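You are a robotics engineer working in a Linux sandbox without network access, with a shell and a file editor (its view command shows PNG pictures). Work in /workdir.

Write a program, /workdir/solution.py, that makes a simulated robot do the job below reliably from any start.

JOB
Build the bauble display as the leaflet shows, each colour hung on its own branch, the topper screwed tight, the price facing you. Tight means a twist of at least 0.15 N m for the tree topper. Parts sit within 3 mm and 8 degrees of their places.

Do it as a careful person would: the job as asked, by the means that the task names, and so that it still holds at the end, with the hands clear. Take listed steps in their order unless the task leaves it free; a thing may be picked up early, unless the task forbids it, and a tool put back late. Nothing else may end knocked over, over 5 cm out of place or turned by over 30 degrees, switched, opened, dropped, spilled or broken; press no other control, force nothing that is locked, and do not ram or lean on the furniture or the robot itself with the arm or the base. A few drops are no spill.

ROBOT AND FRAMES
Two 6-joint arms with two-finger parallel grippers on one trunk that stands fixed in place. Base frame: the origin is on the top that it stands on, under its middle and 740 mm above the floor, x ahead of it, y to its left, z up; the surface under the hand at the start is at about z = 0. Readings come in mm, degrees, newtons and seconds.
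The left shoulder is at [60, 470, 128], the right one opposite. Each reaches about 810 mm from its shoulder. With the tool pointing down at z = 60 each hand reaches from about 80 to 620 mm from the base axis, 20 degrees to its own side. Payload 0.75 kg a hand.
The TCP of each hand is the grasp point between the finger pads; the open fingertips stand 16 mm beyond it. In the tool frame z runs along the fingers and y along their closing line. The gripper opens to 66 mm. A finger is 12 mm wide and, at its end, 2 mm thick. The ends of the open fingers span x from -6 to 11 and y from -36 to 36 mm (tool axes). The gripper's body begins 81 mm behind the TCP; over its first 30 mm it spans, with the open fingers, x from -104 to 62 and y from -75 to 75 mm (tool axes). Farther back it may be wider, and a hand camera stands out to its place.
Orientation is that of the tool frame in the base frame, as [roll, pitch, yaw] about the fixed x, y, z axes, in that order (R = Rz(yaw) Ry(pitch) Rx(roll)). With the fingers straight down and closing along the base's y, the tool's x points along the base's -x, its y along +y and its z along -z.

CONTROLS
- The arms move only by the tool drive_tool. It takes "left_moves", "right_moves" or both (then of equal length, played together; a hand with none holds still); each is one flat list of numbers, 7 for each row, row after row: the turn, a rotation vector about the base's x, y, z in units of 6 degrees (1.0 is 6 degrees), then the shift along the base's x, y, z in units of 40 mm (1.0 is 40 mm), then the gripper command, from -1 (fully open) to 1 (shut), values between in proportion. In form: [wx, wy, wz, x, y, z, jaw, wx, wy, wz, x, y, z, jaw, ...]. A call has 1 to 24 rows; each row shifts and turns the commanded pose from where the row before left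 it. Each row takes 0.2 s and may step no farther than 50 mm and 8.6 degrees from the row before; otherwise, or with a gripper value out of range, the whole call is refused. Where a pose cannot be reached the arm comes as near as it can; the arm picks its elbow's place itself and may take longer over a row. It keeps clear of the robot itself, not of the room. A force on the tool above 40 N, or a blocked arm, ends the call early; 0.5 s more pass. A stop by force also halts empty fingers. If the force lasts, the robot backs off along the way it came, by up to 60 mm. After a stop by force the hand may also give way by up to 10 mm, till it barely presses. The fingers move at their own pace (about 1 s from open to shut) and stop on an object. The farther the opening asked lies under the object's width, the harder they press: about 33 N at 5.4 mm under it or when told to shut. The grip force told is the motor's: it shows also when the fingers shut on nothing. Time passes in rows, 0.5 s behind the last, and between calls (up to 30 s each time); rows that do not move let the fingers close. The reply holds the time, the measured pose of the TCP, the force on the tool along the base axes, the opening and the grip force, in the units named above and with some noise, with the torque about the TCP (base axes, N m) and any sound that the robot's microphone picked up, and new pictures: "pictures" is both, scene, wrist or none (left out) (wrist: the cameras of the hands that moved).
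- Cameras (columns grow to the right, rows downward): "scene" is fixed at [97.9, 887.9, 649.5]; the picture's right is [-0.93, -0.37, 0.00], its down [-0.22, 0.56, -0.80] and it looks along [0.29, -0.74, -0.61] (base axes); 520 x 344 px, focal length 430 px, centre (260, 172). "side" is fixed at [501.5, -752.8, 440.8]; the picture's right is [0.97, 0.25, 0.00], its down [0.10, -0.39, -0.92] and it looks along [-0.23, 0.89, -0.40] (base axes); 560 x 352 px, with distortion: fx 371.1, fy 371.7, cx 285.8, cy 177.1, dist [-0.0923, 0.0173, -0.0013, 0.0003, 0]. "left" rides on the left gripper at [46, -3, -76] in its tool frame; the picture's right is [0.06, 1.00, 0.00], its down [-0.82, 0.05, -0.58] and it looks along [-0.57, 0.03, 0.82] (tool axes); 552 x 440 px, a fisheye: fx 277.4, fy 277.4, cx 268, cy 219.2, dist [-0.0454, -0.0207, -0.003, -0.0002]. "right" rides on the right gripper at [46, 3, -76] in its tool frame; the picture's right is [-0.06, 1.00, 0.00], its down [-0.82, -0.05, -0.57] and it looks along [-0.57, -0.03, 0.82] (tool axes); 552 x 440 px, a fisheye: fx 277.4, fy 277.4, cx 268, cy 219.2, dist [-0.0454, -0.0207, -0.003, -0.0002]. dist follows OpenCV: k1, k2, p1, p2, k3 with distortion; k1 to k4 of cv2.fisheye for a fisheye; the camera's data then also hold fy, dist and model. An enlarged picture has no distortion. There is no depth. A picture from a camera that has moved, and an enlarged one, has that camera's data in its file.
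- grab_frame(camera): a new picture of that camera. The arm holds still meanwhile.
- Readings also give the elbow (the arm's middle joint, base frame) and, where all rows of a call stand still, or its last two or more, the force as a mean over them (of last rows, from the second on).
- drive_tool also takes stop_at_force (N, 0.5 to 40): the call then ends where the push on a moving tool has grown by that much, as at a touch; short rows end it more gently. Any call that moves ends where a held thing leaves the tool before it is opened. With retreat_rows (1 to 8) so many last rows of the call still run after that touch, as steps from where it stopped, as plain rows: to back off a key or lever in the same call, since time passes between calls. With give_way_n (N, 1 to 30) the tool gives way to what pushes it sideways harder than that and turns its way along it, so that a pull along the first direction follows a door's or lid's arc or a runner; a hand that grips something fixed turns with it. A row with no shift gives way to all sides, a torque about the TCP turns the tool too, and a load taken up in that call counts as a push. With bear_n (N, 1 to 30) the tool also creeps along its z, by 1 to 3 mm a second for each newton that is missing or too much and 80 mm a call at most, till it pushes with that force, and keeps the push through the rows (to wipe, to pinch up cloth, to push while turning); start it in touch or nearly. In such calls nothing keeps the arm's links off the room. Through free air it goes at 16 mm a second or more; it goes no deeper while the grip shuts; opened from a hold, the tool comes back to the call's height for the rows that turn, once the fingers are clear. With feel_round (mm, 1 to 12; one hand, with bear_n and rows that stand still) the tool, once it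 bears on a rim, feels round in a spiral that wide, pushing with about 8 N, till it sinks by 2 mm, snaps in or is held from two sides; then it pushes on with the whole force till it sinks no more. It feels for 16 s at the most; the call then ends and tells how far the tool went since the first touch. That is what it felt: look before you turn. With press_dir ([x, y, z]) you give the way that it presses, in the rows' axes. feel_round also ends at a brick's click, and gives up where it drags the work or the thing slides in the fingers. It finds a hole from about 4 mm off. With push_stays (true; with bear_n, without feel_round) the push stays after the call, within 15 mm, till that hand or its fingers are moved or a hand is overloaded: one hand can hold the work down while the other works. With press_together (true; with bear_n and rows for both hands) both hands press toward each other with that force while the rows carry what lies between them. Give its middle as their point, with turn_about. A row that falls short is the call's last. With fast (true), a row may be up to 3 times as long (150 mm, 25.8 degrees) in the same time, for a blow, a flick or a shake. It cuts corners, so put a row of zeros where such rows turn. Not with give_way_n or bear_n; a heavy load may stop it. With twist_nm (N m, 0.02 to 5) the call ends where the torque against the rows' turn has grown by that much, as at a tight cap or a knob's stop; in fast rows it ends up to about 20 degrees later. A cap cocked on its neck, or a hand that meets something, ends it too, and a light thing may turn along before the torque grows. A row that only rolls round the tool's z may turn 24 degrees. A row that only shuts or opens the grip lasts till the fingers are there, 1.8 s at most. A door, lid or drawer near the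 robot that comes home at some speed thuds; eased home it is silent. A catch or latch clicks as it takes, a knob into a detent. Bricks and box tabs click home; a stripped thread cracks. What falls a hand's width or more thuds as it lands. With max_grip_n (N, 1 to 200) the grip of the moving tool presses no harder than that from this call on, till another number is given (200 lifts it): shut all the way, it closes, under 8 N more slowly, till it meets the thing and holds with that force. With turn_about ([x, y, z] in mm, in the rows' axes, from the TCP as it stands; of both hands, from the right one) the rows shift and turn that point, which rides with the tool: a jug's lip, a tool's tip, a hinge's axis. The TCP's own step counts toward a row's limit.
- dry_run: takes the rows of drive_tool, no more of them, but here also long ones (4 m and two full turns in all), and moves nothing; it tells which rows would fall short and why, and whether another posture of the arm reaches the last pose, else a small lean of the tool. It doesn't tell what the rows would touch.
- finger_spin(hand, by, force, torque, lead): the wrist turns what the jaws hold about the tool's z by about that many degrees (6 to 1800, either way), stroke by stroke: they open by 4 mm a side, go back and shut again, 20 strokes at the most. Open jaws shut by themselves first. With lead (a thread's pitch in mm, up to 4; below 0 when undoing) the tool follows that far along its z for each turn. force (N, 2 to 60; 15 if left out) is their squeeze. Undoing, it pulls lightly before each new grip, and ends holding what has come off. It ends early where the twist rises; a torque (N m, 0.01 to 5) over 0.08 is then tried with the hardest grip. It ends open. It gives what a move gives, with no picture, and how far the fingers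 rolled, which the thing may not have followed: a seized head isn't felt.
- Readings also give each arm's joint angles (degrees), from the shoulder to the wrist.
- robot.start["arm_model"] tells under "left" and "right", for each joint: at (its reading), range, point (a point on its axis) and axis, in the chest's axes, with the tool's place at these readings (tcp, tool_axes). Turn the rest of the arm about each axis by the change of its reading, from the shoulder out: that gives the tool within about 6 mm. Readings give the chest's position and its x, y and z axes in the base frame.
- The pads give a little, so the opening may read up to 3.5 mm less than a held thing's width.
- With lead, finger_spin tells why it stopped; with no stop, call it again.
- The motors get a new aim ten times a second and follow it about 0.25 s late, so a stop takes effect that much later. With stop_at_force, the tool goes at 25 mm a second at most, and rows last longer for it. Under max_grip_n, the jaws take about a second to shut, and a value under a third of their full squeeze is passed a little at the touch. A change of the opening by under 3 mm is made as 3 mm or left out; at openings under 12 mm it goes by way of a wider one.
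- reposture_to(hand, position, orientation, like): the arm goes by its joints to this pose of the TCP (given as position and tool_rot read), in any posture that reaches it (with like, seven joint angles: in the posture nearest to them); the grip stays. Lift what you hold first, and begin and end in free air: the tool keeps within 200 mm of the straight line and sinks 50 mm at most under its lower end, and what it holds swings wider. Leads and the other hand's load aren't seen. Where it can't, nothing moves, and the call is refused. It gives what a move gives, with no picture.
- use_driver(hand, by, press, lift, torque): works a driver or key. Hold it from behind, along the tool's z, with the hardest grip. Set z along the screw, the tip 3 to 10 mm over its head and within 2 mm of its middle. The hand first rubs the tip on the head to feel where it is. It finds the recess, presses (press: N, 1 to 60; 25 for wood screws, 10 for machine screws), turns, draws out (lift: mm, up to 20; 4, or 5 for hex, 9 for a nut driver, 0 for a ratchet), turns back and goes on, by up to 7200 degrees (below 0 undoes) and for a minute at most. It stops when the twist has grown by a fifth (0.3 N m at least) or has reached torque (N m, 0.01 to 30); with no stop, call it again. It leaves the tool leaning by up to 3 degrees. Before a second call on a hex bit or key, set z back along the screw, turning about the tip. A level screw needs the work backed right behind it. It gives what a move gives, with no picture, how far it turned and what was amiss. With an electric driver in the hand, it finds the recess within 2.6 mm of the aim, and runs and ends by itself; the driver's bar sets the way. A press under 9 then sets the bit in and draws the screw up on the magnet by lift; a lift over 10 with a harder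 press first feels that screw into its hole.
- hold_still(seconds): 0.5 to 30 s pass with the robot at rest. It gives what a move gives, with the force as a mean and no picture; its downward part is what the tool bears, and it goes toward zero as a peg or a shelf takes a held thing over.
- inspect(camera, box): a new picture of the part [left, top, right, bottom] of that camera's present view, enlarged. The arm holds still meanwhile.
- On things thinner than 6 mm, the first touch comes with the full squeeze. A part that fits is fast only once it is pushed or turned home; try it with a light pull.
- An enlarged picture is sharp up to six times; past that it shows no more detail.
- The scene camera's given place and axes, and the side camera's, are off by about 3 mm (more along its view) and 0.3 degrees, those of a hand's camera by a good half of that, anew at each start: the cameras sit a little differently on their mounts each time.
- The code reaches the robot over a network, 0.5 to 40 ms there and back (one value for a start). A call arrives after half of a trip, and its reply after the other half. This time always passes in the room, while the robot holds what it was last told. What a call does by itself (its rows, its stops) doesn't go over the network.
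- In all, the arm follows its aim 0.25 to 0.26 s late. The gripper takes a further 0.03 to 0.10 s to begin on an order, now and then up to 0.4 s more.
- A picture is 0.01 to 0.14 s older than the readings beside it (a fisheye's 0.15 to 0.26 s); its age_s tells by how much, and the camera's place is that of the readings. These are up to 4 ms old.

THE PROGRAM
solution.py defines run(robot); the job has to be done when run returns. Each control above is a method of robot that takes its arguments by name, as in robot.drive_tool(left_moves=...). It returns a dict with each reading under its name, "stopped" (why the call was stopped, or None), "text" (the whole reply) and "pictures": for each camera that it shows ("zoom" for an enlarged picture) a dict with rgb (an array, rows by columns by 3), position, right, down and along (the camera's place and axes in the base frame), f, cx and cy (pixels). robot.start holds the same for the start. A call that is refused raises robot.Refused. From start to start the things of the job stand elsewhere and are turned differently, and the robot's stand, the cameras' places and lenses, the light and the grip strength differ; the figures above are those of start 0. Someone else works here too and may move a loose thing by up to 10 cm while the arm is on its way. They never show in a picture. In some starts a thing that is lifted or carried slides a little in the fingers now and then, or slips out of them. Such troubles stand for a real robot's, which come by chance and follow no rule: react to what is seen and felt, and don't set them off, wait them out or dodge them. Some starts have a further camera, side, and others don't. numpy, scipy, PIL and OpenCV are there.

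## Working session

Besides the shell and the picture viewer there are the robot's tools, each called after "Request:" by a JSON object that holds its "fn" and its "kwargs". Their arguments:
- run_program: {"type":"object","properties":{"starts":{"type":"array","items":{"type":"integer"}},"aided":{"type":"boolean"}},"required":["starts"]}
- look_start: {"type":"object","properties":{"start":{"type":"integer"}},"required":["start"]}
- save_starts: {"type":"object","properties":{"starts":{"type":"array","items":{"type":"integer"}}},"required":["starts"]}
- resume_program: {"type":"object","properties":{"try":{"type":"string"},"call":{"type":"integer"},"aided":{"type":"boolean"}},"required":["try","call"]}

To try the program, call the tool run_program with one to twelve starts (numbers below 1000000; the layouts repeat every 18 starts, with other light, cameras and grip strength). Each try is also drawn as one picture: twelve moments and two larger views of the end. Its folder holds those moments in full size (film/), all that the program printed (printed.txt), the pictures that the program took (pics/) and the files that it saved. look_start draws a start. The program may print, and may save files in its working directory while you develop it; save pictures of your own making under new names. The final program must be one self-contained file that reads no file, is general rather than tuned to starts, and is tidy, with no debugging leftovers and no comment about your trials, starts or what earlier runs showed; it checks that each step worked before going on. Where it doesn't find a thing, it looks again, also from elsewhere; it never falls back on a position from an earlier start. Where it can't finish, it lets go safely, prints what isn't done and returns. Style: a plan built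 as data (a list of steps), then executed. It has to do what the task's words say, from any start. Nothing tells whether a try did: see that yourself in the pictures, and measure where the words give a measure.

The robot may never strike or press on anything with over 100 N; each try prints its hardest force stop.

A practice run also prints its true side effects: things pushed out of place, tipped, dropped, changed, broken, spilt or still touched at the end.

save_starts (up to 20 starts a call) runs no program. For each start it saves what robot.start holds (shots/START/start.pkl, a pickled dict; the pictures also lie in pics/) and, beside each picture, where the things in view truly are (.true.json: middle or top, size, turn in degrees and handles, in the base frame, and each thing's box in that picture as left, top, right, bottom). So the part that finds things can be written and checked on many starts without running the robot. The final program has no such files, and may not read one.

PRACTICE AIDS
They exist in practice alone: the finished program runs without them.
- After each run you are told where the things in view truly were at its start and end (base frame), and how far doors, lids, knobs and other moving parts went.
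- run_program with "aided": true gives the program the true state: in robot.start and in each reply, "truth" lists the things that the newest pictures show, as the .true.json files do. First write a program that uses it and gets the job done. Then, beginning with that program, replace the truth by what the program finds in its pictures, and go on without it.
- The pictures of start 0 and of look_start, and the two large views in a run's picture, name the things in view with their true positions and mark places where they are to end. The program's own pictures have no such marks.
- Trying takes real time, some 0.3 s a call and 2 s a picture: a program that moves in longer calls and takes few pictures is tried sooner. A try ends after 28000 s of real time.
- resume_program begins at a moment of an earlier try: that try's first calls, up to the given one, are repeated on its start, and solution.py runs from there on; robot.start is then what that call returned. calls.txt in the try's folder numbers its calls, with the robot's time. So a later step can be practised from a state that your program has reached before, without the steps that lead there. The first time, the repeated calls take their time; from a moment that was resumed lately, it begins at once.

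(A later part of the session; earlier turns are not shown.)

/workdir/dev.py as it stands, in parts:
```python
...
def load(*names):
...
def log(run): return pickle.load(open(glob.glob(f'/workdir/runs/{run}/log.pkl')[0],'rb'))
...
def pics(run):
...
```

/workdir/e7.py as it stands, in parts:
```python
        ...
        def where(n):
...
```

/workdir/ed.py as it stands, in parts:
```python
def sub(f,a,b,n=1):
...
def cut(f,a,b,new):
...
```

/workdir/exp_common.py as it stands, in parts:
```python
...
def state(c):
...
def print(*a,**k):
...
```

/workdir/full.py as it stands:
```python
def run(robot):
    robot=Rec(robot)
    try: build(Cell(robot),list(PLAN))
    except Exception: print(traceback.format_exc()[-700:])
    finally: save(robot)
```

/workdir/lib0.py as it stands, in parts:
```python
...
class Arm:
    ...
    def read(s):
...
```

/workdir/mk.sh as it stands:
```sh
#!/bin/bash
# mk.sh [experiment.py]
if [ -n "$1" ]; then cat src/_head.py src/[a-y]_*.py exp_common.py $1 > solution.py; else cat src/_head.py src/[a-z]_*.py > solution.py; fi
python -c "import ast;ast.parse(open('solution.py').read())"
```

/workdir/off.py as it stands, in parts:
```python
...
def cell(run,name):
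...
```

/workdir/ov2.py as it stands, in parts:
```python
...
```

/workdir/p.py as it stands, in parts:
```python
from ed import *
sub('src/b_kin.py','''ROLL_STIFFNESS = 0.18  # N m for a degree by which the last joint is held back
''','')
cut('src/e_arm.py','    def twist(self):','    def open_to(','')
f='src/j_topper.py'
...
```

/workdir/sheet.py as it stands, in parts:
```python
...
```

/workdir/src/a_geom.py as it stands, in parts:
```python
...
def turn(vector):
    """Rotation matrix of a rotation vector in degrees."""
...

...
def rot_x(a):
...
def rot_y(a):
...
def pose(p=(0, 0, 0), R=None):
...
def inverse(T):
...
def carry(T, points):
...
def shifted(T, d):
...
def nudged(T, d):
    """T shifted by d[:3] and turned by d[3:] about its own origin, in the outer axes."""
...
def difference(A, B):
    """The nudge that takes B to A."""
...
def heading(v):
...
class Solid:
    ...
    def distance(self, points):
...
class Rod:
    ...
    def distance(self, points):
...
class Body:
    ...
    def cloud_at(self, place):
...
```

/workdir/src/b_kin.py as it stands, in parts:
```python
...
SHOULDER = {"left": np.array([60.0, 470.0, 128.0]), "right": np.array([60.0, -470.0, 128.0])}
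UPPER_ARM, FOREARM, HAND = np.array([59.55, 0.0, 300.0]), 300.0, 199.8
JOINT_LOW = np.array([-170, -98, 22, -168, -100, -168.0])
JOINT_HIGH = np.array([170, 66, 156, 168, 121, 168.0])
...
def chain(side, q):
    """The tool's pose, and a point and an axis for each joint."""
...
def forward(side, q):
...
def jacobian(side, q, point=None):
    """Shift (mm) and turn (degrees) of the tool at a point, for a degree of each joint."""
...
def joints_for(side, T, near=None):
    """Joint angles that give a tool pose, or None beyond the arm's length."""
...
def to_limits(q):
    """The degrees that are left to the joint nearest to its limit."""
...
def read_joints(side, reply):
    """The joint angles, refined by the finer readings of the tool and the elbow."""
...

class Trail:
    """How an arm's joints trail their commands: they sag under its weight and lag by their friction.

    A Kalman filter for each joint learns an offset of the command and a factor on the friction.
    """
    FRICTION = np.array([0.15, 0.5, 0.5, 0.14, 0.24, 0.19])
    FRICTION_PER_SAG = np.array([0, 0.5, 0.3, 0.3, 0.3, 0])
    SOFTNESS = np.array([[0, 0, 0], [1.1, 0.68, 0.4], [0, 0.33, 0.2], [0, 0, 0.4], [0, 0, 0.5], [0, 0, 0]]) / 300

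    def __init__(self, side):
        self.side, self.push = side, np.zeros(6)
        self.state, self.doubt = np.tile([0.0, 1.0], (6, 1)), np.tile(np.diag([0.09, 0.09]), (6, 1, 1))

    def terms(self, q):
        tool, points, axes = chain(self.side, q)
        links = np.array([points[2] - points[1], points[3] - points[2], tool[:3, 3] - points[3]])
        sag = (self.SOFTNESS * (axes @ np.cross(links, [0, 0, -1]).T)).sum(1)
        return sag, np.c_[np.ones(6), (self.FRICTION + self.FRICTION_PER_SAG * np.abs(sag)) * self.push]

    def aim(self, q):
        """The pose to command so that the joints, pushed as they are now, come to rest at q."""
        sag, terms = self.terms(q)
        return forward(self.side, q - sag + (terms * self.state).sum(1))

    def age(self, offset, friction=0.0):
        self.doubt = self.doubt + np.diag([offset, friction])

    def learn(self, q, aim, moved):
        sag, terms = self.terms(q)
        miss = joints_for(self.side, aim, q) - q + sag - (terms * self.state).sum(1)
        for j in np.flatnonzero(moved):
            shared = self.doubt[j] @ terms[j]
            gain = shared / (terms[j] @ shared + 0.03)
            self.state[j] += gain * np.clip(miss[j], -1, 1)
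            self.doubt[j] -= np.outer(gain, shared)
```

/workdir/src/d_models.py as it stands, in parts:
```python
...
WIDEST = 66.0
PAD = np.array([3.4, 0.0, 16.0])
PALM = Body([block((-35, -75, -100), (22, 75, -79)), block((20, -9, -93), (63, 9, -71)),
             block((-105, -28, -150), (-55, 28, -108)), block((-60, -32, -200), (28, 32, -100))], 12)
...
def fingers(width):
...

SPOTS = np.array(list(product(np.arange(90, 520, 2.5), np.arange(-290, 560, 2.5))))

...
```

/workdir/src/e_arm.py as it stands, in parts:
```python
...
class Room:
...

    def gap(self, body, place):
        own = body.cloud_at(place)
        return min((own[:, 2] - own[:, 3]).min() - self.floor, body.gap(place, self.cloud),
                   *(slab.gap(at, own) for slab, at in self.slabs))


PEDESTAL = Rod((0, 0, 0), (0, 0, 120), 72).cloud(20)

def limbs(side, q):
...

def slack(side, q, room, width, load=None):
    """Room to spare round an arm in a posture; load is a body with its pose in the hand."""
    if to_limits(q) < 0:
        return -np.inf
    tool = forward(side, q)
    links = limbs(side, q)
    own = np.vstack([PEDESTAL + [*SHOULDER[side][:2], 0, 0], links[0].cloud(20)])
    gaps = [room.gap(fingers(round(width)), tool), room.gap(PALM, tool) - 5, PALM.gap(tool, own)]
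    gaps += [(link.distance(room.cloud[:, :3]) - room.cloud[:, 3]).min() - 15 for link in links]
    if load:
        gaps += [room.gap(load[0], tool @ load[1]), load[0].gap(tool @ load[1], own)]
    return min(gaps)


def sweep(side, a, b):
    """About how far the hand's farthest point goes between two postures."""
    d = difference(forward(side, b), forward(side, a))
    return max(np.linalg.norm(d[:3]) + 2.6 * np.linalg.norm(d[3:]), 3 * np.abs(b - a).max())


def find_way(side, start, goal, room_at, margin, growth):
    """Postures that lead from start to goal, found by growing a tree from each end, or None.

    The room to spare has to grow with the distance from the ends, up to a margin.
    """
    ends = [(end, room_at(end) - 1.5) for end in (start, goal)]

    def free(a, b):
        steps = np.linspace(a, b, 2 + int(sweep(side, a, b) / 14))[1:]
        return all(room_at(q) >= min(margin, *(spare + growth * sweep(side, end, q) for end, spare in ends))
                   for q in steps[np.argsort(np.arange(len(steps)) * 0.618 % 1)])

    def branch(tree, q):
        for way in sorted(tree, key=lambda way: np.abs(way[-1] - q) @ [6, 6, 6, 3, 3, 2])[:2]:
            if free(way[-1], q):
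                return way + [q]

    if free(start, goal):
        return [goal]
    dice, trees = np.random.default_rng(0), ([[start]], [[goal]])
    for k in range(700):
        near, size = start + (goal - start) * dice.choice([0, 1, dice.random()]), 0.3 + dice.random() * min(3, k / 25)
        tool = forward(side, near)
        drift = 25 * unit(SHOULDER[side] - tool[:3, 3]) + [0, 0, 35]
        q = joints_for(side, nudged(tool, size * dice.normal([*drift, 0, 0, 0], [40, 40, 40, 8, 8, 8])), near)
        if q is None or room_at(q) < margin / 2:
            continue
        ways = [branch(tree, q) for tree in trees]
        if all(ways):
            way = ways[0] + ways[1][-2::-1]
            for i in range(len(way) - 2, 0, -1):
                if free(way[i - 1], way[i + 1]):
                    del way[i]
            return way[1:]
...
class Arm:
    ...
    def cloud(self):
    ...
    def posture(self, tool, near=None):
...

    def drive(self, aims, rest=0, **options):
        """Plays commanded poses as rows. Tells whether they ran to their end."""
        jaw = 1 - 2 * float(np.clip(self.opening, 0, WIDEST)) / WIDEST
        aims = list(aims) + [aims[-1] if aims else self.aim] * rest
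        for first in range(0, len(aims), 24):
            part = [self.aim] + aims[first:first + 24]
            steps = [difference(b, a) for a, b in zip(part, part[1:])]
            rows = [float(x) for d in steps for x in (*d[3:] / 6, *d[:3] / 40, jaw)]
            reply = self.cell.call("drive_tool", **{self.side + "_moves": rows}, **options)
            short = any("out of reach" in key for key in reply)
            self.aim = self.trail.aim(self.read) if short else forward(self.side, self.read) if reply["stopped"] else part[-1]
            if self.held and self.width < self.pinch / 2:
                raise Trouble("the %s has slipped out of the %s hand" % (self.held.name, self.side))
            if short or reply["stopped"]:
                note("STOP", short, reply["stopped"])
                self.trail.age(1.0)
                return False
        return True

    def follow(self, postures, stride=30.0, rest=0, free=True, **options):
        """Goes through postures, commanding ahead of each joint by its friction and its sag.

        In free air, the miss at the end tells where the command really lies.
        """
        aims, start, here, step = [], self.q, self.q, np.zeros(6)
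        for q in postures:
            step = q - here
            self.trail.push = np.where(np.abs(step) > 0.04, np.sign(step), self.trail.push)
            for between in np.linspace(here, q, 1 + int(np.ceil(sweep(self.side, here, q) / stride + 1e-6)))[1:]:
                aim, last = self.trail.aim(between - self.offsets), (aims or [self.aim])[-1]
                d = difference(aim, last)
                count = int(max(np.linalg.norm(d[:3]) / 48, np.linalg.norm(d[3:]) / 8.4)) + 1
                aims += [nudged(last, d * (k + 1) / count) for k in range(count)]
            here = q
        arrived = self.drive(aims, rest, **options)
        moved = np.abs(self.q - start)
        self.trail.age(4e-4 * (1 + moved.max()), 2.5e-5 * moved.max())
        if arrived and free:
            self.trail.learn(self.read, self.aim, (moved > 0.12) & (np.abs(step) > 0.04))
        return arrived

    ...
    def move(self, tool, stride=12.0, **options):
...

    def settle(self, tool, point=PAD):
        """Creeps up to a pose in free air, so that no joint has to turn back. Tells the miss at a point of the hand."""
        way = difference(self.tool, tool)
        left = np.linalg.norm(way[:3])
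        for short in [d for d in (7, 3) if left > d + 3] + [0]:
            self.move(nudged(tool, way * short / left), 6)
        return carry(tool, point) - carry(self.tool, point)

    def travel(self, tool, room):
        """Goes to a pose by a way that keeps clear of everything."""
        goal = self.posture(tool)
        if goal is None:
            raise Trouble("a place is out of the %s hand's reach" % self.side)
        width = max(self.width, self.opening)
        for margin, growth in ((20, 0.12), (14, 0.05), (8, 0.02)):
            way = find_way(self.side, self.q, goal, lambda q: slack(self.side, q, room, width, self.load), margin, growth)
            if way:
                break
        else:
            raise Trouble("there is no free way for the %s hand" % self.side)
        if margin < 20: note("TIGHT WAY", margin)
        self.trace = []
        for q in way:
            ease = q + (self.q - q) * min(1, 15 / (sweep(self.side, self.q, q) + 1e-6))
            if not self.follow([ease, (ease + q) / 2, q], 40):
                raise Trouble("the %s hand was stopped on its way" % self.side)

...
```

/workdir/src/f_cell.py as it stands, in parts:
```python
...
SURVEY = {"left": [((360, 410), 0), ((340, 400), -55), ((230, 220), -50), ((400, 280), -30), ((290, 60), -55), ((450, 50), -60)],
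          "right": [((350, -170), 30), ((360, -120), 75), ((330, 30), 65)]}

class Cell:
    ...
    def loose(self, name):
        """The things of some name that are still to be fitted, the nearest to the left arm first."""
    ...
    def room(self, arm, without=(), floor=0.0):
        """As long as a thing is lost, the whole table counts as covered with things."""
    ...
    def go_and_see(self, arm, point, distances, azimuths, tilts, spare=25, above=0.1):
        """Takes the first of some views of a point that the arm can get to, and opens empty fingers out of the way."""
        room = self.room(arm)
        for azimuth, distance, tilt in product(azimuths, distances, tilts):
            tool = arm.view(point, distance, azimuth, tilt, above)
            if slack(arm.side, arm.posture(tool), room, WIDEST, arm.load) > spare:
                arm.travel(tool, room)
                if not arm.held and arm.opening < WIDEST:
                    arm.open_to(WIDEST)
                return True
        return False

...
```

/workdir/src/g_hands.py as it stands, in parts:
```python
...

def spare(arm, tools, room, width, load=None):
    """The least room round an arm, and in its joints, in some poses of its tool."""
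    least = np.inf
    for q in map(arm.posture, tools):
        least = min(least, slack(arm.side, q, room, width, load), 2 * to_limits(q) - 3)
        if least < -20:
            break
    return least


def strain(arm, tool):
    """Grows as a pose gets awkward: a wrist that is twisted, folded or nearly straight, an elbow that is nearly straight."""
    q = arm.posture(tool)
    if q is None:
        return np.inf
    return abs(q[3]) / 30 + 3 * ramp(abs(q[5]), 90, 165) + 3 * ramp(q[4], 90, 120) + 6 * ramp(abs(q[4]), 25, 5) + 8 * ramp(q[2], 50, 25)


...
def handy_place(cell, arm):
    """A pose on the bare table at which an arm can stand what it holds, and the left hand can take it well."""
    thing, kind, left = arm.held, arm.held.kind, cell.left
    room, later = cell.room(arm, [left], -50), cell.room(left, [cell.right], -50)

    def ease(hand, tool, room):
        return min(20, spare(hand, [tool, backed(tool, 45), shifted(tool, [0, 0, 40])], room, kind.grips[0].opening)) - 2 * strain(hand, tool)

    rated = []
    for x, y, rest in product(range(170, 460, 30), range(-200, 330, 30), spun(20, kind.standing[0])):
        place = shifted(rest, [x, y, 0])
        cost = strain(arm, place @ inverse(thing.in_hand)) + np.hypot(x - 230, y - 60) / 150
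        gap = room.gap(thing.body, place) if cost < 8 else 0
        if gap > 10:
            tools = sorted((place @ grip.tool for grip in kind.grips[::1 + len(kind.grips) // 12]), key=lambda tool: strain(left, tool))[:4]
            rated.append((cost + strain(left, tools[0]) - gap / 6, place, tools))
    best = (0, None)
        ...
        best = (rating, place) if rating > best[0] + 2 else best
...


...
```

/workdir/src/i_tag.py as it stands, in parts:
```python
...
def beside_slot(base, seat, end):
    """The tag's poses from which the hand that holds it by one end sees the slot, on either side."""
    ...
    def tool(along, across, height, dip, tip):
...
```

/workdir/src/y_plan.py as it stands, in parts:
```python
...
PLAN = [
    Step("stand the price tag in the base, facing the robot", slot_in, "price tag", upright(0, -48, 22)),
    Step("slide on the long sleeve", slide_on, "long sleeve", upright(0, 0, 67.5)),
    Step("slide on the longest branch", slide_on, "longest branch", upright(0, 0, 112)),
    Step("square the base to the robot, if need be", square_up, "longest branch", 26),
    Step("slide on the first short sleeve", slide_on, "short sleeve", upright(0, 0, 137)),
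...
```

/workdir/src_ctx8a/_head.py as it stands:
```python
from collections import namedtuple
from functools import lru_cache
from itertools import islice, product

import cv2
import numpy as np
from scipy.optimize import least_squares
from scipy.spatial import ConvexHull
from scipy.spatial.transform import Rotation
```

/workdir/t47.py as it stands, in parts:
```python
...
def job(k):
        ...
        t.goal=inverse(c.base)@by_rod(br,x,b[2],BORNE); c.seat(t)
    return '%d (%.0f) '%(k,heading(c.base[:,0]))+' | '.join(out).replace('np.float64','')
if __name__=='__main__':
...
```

```bash
cd /workdir && for r in runs/036*; do echo -n "${r#*start}: "; grep " tab " $r/notes.txt | sed -E 's/.*\] \[(\S+) (\S+) (\S+)\] \[.*/\3/' | tr '\n' ' '; grep " tag \[" $r/notes.txt | grep -v take | cut -d' ' -f2-; done; cat > t57.py <<'EOF'
from off import *
c=cell('036_start103','ready'); arm=c.left; t=c.loose('price tag')[0]; seat=PLAN[0].where
print(arm.offsets,t.place[:3,3])
for g in t.kind.grips:
    end=np.sign(g.tool[0,3]); q0=joints_for('left',t.place@g.tool); q1=joints_for('left',beside_slot(c.base,seat,end)[0]@g.tool)
    if to_limits(q0)>0 and to_limits(q1)>0: print(end,round(np.degrees(np.arccos(-g.tool[2,2]))),q0.round(),q1.round())
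EOF
python t57.py
```

```text
1018: -1.9 -1.8 -2.0 -3.1 -5.1 -8.4 -8.5 tag [0.7 0.1 -0.3 -0.4 0.3 0.4]
103: 1.0 0.9 -1.4 -0.1 -0.7 -0.6 -0.0 0.9 -0.3 1.0 1.9 1.1 1.1 1.3 -1.6 -1.0 -1.3 -0.3 -0.5 -1.1 -4.7 -0.4 0.3 -0.3 1.0 1.0 1.5 -0.8 0.5 0.8 -0.2 0.5 0.6 -1.4 -5.1 dry l price tag [490.0 358.0] -95
FOUND price tag [502.4 356.8 4.7] 0.0
dry l price tag [490.0 358.0] -95
dry l price tag [490.0 358.0] -95
tag [0.2 0.3 0.3 -0.4 0.1 -0.1]
1128: 1238: -2.3 -2.3 -2.5 -2.4 -3.8 -4.8 -7.3 tag [-0.1 -0.9 -0.0 -0.2 1.0 0.3]
1347: -2.5 -2.4 -3.2 -3.3 -3.4 -7.0 -8.5 tag [0.5 0.3 -0.1 -0.3 0.8 0.3]
218: -1.4 -1.6 -1.6 -2.5 -5.9 -9.3 -8.2 tag [0.4 -0.5 0.2 -0.2 0.6 -0.0]
327: 0.7 0.6 1.0 1.0 0.9 1.0 1.1 -0.1 0.1 0.4 0.5 -0.8 -1.3 -5.1 tag [0.3 1.0 -0.0 -0.2 0.6 0.1]
551: -0.8 -0.7 -0.6 -0.1 -5.0 -7.5 -6.8 tag [0.4 0.5 0.0 -0.2 0.5 -0.1]
674: 1.2 -0.5 -0.9 -0.8 -4.3 -7.5 -8.2 tag [0.0 0.2 -0.0 -0.4 0.1 0.1]
720: 0.9 -0.1 -0.7 -0.3 -0.5 -5.3 -7.3 tag [0.2 0.5 0.4 -0.5 0.6 -0.0]
833: 1.7 1.3 1.7 1.4 0.6 0.4 -3.0 0.9 -0.0 -1.7 -3.2 -5.0 -6.3 -8.6 tag [0.0 0.1 -0.1 -0.4 0.5 0.2]
906: 1.4 1.4 -0.6 1.4 0.6 0.8 -3.2 0.1 -0.5 -2.0 -3.2 -4.7 -7.1 -8.3 tag [0.2 0.8 -0.3 -0.4 0.2 -0.0]Traceback (most recent call last):
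  File "/workdir/t57.py", line 3, in <module>
    print(arm.offsets,t.place[:3,3])
    ~~~~~^^^^^^^^^^^^^^^^^^^^^^^^^^^
  File "solution.py", line 2174, in print
    if a and a[0]=='Not done:':
             ^^^^^^^^^^^^^^^^^
ValueError: The truth value of an array with more than one element is ambiguous. Use a.any() or a.all()
```

```bash
cd /workdir && sed -i "s/if a and a\[0\]=='Not done:':/if a and str(a[0])=='Not done:':/" exp_common.py && ./mk.sh full.py && python t57.py; grep -c . runs/036_start1128/notes.txt; python - <<'EOF'
from dev import *
P,X=pickle.load(open('/workdir/runs/036_start1128/pics.pkl','rb')); print([i for i,p in enumerate(P) if p[4] and p[4][1]=='right'])
EOF
```

```text
[-1.2  0.3 -0.6  0.3 -0.4  0.8] [492.  358.    4.6]
-1.0 28 [ -1.  26.  96. -32.  64. 109.] [-44.   8. 116. -24.  34.  47.]
-1.0 28 [ -0.  27.  96. -32.  63. -70.] [ -44.    7.  118.  -25.   33. -132.]
-1.0 34 [  1.  28.  96. -38.  66. 115.] [-42.   6. 121. -37.  28.  60.]
-1.0 34 [  2.  28.  96. -38.  66. -64.] [ -42.    6.  122.  -39.   28. -118.]
-1.0 22 [ -4.  25.  96. -25.  62. 103.] [-46.  10. 111. -16.  40.  38.]
-1.0 22 [ -3.  26.  96. -25.  62. -76.] [ -45.    9.  113.  -16.   40. -141.]
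-1.0 40 [  3.  29.  96. -43.  68. 120.] [-41.   6. 125. -56.  25.  79.]
-1.0 40 [  4.  30.  96. -43.  68. -60.] [-40.   6. 126. -58.  24. -98.]
1.0 28 [ -27.   32.   86.   27.   75. -122.] [ -56.   49.   47.    9.  111. -161.]
1.0 28 [-27.  33.  85.  27.  75.  57.] [-56.  51.  44.   9. 112.  19.]
1.0 34 [ -29.   34.   84.   31.   79. -125.] [ -56.   56.   36.   11.  121. -160.]
1.0 22 [ -25.   30.   88.   22.   72. -118.] [ -55.   43.   56.    7.  102. -162.]
1.0 22 [-25.  31.  87.  22.  72.  61.] [-55.  45.  53.   7. 103.  18.]
10
[15, 16, 17, 18, 19, 20, 21, 22, 29, 30, 31, 38, 39, 40, 47, 48, 49]
```

```bash
cd /workdir && cat >> t57.py <<'EOF'
P,X=pics('036_start103'); L=log('036_start103'); m=[m for m in X['matches']][2]; tool=P[m[0]].camera@inverse(arm.mount); ih=inverse(tool)@m[2]
print('---',read_joints('left',L[79][2]),[joints_for('left',p@inverse(ih)) for e in (1,-1) for p in beside_slot(c.base,seat,e)], heading(m[2][:,0]),heading(c.base[:,0]))
for g in t.kind.grips:
    end=np.sign(g.tool[0,3]); tools = [c.base @ seat @ pose((0, 0, z), rot_x(tip) @ rot_y(tip * end)) @ g.tool for z, tip in ((3, 0), (3, 7), (20, 7))]+[place @ g.tool for place in beside_slot(c.base, seat, end)]
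    print(end,round(np.degrees(np.arccos(-g.tool[2,2]))),np.array([spare(arm,[T],c.room(arm,[t]),g.opening) for T in tools]),why(c,arm,tools[0],g.opening,[t])[0], why(c,arm,t.place@g.tool,g.opening,[t])[0])
EOF
python t57.py | sed -n '/---/,$p' | sed 's/np.float64//g'; RAW=1 S=0.5 python ov2.py 036_start1128:20,21,29,38
```

```text
--- [ -29.6   32.    81.2   34.6   87.9 -125.2] [None, None, array([ -56.1,   53. ,   43.4,   13.5,  122.7, -159.3]), array([ -53.7,   56. ,   37.6,   15.7,  124.8, -155.7])] -94.49796685812599 -73.2825670565412
-1.0 28 [ 3.1  4.4 13.2 13.6  1. ] ('post/p', (3.1)) ('red bauble14/p', (-8.7))
-1.0 28 [ 6.5  4.2 17.8 21.9 15. ] ('slab/f', (8.1)) ('gold bauble18/p', (0.8))
-1.0 34 [ 6.6  4.5 17.1 20.5  1. ] ('post/p', (7.0)) ('red bauble14/p', (-8.7))
-1.0 34 [ 6.4  4.3 17.4 22.4 16.9] ('slab/f', (7.8)) ('gold bauble18/p', (-8.8))
-1.0 22 [-3.5  4.4  7.   7.6 -3. ] ('post/p', (-3.5)) ('red bauble14/p', (-8.5))
-1.0 22 [ 6.7  4.2 18.7 21.5 12.7] ('slab/f', (8.4)) ('leaflet/p', (7.1))
-1.0 40 [ 6.7  4.7 18.7 22.6  1.9] ('slab/f', (7.5)) ('red bauble14/p', (-8.7))
-1.0 40 [ 6.5  4.4 18.9 22.6 17.9] ('slab/f', (7.5)) ('red bauble14/p', (-15.6))
1.0 28 [ 3.1  4.4  7.2 10.5  1. ] ('post/p', (3.1)) ('leaflet/f', (19.6))
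1.0 28 [ 6.5  4.2  6.1 15.  10.4] ('slab/f', (8.1)) ('leaflet/f', (19.6))
1.0 34 [ 6.6 -inf -inf -2.6 -inf] ('post/p', (7.0)) ('leaflet/f', (19.0))
1.0 34 [ 6.4 -inf -inf -inf -inf] ('slab/f', (7.8)) ('slab/p', (17.6))
1.0 22 [-3.5  3.5  4.9  7.6 -3. ] ('post/p', (-3.5)) ('blue bauble15/p', (19.4))
1.0 22 [ 6.7  4.2 18.7 21.5 12.7] ('slab/f', (8.4)) ('blue bauble15/p', (19.4))
1.0 40 [-inf -inf -inf -inf -inf] u ('leaflet/f', (18.3))
1.0 40 [-inf -inf -inf -inf -inf] u ('slab/p', (7.0))
```

View /workdir/v/a.png

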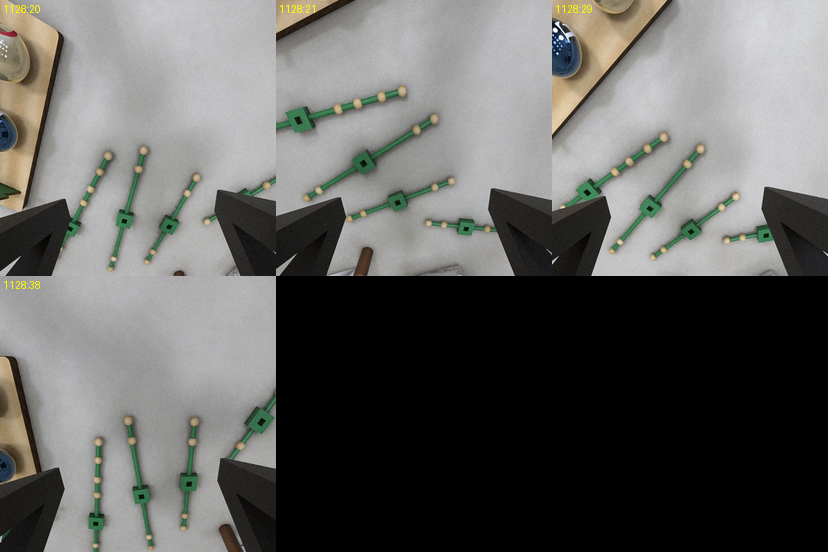

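```bash
cd /workdir && python - <<'EOF'
from ed import *
f='src/b_kin.py'
cut(f,'class Trail:',None,'''class Trail:
    """How an arm's joints trail their commands: they sag under its weight and lag by their friction.

    A Kalman filter learns an offset and a factor on the friction for each joint, and how far
    the commanded pose has drifted from where it is reckoned to be.
    """
    FRICTION = np.array([0.15, 0.5, 0.45, 0.13, 0.2, 0.19])
    FRICTION_PER_SAG = np.array([0, 0.5, 0.3, 0.3, 0.3, 0])
    SOFTNESS = np.array([[0, 0, 0], [1.1, 0.68, 0.4], [0, 0.33, 0.2], [0, 0, 0.4], [0, 0, 0.5], [0, 0, 0]]) / 300

    def __init__(self, side):
        self.side, self.push = side, np.zeros(6)
        self.state, self.doubt = np.repeat([0.0, 1.0, 0.0], 6), np.zeros((18, 18))
        self.age(900, 100)

    def age(self, degrees, calls):
        self.doubt = self.doubt + np.diag(np.repeat([5e-5 * degrees, 1e-4 * degrees, 0.04 * calls, 4e-4 * calls], [6, 6, 3, 3]))

    def terms(self, q):
        tool, points, axes = chain(self.side, q)
        links = np.array([points[2] - points[1], points[3] - points[2], tool[:3, 3] - points[3]])
        sag = (self.SOFTNESS * (axes @ np.cross(links, [0, 0, -1]).T)).sum(1)
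        J = jacobian(self.side, q)
        drift = np.linalg.solve(J.T @ J + 0.004 * np.eye(6), J.T)
        friction = (self.FRICTION + self.FRICTION_PER_SAG * np.abs(sag)) * self.push
        return sag, np.c_[np.eye(6), np.diag(friction), drift[:, :3], drift[:, 3:] @ tool[:3, :3]]

    def aim(self, q):
        """The pose to command so that the joints, pushed as they are now, come to rest at q."""
        sag, terms = self.terms(q)
        aim = forward(self.side, q - sag + terms[:, :12] @ self.state[:12])
        return shifted(aim, self.state[12:15]) @ pose(R=turn(self.state[15:]))

    def learn(self, q, aim, joints):
        """Takes in that some joints, pushed toward an aim, have come to rest at q."""
        wanted, foreseen = joints_for(self.side, aim, q), joints_for(self.side, self.aim(q), q)
        if wanted is None or foreseen is None or not joints.any():
            return
        miss, terms = (wanted - foreseen)[joints], self.terms(q)[1][joints]
        noise = np.diag(np.repeat([0.01, 0, 0.25, 0.02], [6, 6, 3, 3]))
        spread = terms @ (self.doubt + noise) @ terms.T
        spread *= max(1, np.sqrt(miss @ np.linalg.solve(spread, miss) / (3 * len(miss))))
        gain = np.linalg.solve(spread, terms @ self.doubt).T
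        self.state = self.state + gain @ miss
        self.doubt = self.doubt - gain @ spread @ gain.T
''')
sub(f,'[-170, -98, 22,','[-170, -98, 25,')
f='src/e_arm.py'
sub(f,'self.trail.age(1.0)','self.trail.age(0, 1000)')
sub(f,'''        self.trail.age(4e-4 * (1 + moved.max()), 2.5e-5 * moved.max())
        if arrived and free:
            self.trail.learn(self.read, self.aim, (moved > 0.12) & (np.abs(step) > 0.04))''','''        self.trail.age(moved.max(), 1)
        if arrived and free:
            self.trail.learn(self.read, self.aim, np.abs(step) > np.where(moved > 0.12, 0.04, 0.25))''')
cut(f,'    def gap(self, body, place):','PEDESTAL =','''    def gaps(self, body, place):
        """The distances of a body from the floor and from all else."""
        own = body.cloud_at(place)
        return (own[:, 2] - own[:, 3]).min() - self.floor, min(body.gap(place, self.cloud), *(slab.gap(at, own) for slab, at in self.slabs))


''')
cut(f,'def slack(','def sweep(','''def gaps(side, q, room, width, load=None):
    """The room to spare round each piece of an arm in a posture; load is a body with its pose in the hand."""
    tool, links = forward(side, q), limbs(side, q)
    own = np.vstack([PEDESTAL + [*SHOULDER[side][:2], 0, 0], links[0].cloud(20)])
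    found = [*room.gaps(fingers(round(width)), tool), *np.subtract(room.gaps(PALM, tool), 5), PALM.gap(tool, own)]
    found += [(link.distance(room.cloud[:, :3]) - room.cloud[:, 3]).min() - 15 for link in links]
    if load:
        found += [*room.gaps(load[0], tool @ load[1]), load[0].gap(tool @ load[1], own)]
    return np.array(found)


''')
cut(f,'    The room to spare has to grow','    def branch(','''    The room to spare has to grow with the distance from the ends, up to a margin.
    """
    ends = [(end, room_at(end) - 1.5) for end in (start, goal)]

    def clear(q):
        needed = [np.minimum(spare + 0.3 * far, max(spare.min(), 2) + growth * far)
                  for end, spare in ends for far in [sweep(side, end, q)]]
        return np.all(room_at(q) >= np.minimum(margin, np.minimum(*needed)))

    def free(a, b):
        steps = np.linspace(a, b, 2 + int(sweep(side, a, b) / 14))[1:]
        return all(map(clear, steps[np.argsort(np.arange(len(steps)) * 0.618 % 1)]))

''')
sub(f,'if q is None or room_at(q) < margin / 2:','if to_limits(q) < 4 or q[2] < JOINT_LOW[2] + 10 or room_at(q).min() < margin / 2:')
sub(f,'lambda q: slack(self.side, q, room, width, self.load)','lambda q: gaps(self.side, q, room, width, self.load)')
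sub(f,'''    def drive(self, aims''','''    def spare(self, tools, room, width, load=None):
        """The least room round the arm, and in its joints, in some poses of its tool."""
        least = np.inf
        for q in map(self.posture, tools):
            if q is None or least < -20:
                return -99.0
            least = min(least, gaps(self.side, q, room, width, load).min(), 4 * to_limits(q) - 4)
        return least

    def drive(self, aims''')
cut(f,'    def settle(','    def travel(','''    def settle(self, tool, point=PAD, within=np.inf):
        """Creeps up to a pose in free air, so that no joint has to turn back, and mends a miss at a point of the hand."""
        way = difference(self.tool, tool)
        left = np.linalg.norm(way[:3])
        for short in [d for d in (7, 3) if left > d + 3]:
            self.move(nudged(tool, way * short / left), 6)
        for _ in range(4):
            self.move(tool, 6)
            if np.linalg.norm(carry(tool, point) - carry(self.tool, point)) < within:
                break
        return carry(tool, point) - carry(self.tool, point)

''')
f='src/g_hands.py'
cut(f,'def spare(','def strain(','')
sub(f,'''    if q is None:
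        return np.inf''','''    if q is None:
        return 99.0''')
sub(f,'gap = room.gap(thing.body, place) if','gap = min(room.gaps(thing.body, place)) if')
import re,glob
for f in glob.glob('src/[f-z]*.py')+['t47.py']:
    s=open(f).read(); s=re.sub(r'\bspare\((arm|hand), ?',r'\1.spare(',s); open(f,'w').write(s)
sub('src/f_cell.py','if slack(arm.side, arm.posture(tool), room, WIDEST, arm.load) > spare:','if arm.spare([tool], room, WIDEST, arm.load) > spare:')
sub('src/f_cell.py','"right": [((350, -170), 30), ((360, -120), 75), ((330, 30), 65)]}','"right": [((290, -190), 45), ((460, -200), 50), ((400, -90), 75), ((330, 30), 65)]}')
sub('src/d_models.py','np.arange(90, 520, 2.5), np.arange(-290, 560, 2.5)','np.arange(90, 580, 2.5), np.arange(-320, 560, 2.5)')
EOF
grep -n "slack\|\.gap(" src/[e-z]*.py | cut -c1-120; cat > t58.py <<'EOF'
from off import *
LAY=pickle.load(open('layouts.pkl','rb'))
print(np.array([[p[0,3] for p in LAY[k][1][:5]] for k in range(18)]).T.round())
print(np.array([[p[1,3] for p in LAY[k][1][:5]] for k in range(18)]).T.round()[[0,4]])
EOF
./mk.sh full.py; python t58.py
```

```text
src/e_arm.py:26:        return (own[:, 2] - own[:, 3]).min() - self.floor, min(body.gap(place, self.cloud), *(slab.gap(a
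src/e_arm.py:41:    found = [*room.gaps(fingers(round(width)), tool), *np.subtract(room.gaps(PALM, tool), 5), PALM.gap(t
src/e_arm.py:44:        found += [*room.gaps(load[0], tool @ load[1]), load[0].gap(tool @ load[1], own)]
[[346. 301. 420. 263. 393. 291. 389. 288. 397. 407. 341. 278. 479. 305. 439. 249. 383. 384.]
 [376. 335. 341. 362. 354. 297. 282. 345. 426. 315. 351. 348. 426. 381. 309. 384. 372. 297.]
 [357. 398. 440. 315. 378. 389. 365. 341. 381. 360. 382. 364. 403. 343. 347. 297. 345. 354.]
 [378. 258. 348. 222. 318. 375. 368. 398. 305. 318. 368. 290. 312. 445. 398. 318. 250. 368.]
 [444. 452. 467. 487. 474. 379. 486. 471. 407. 446. 461. 442. 496. 428. 419. 467. 446. 489.]]
[[-242. -233. -227. -239. -240. -253. -252. -220. -251. -261. -246. -204. -240. -213. -246. -224. -237. -253.]
 [  -2.  103.  -25.   25.  -37.   25.   24.   45.   14.   -6.   52.   31.  -17.   24.   18.  -32.   -4.   15.]]
```

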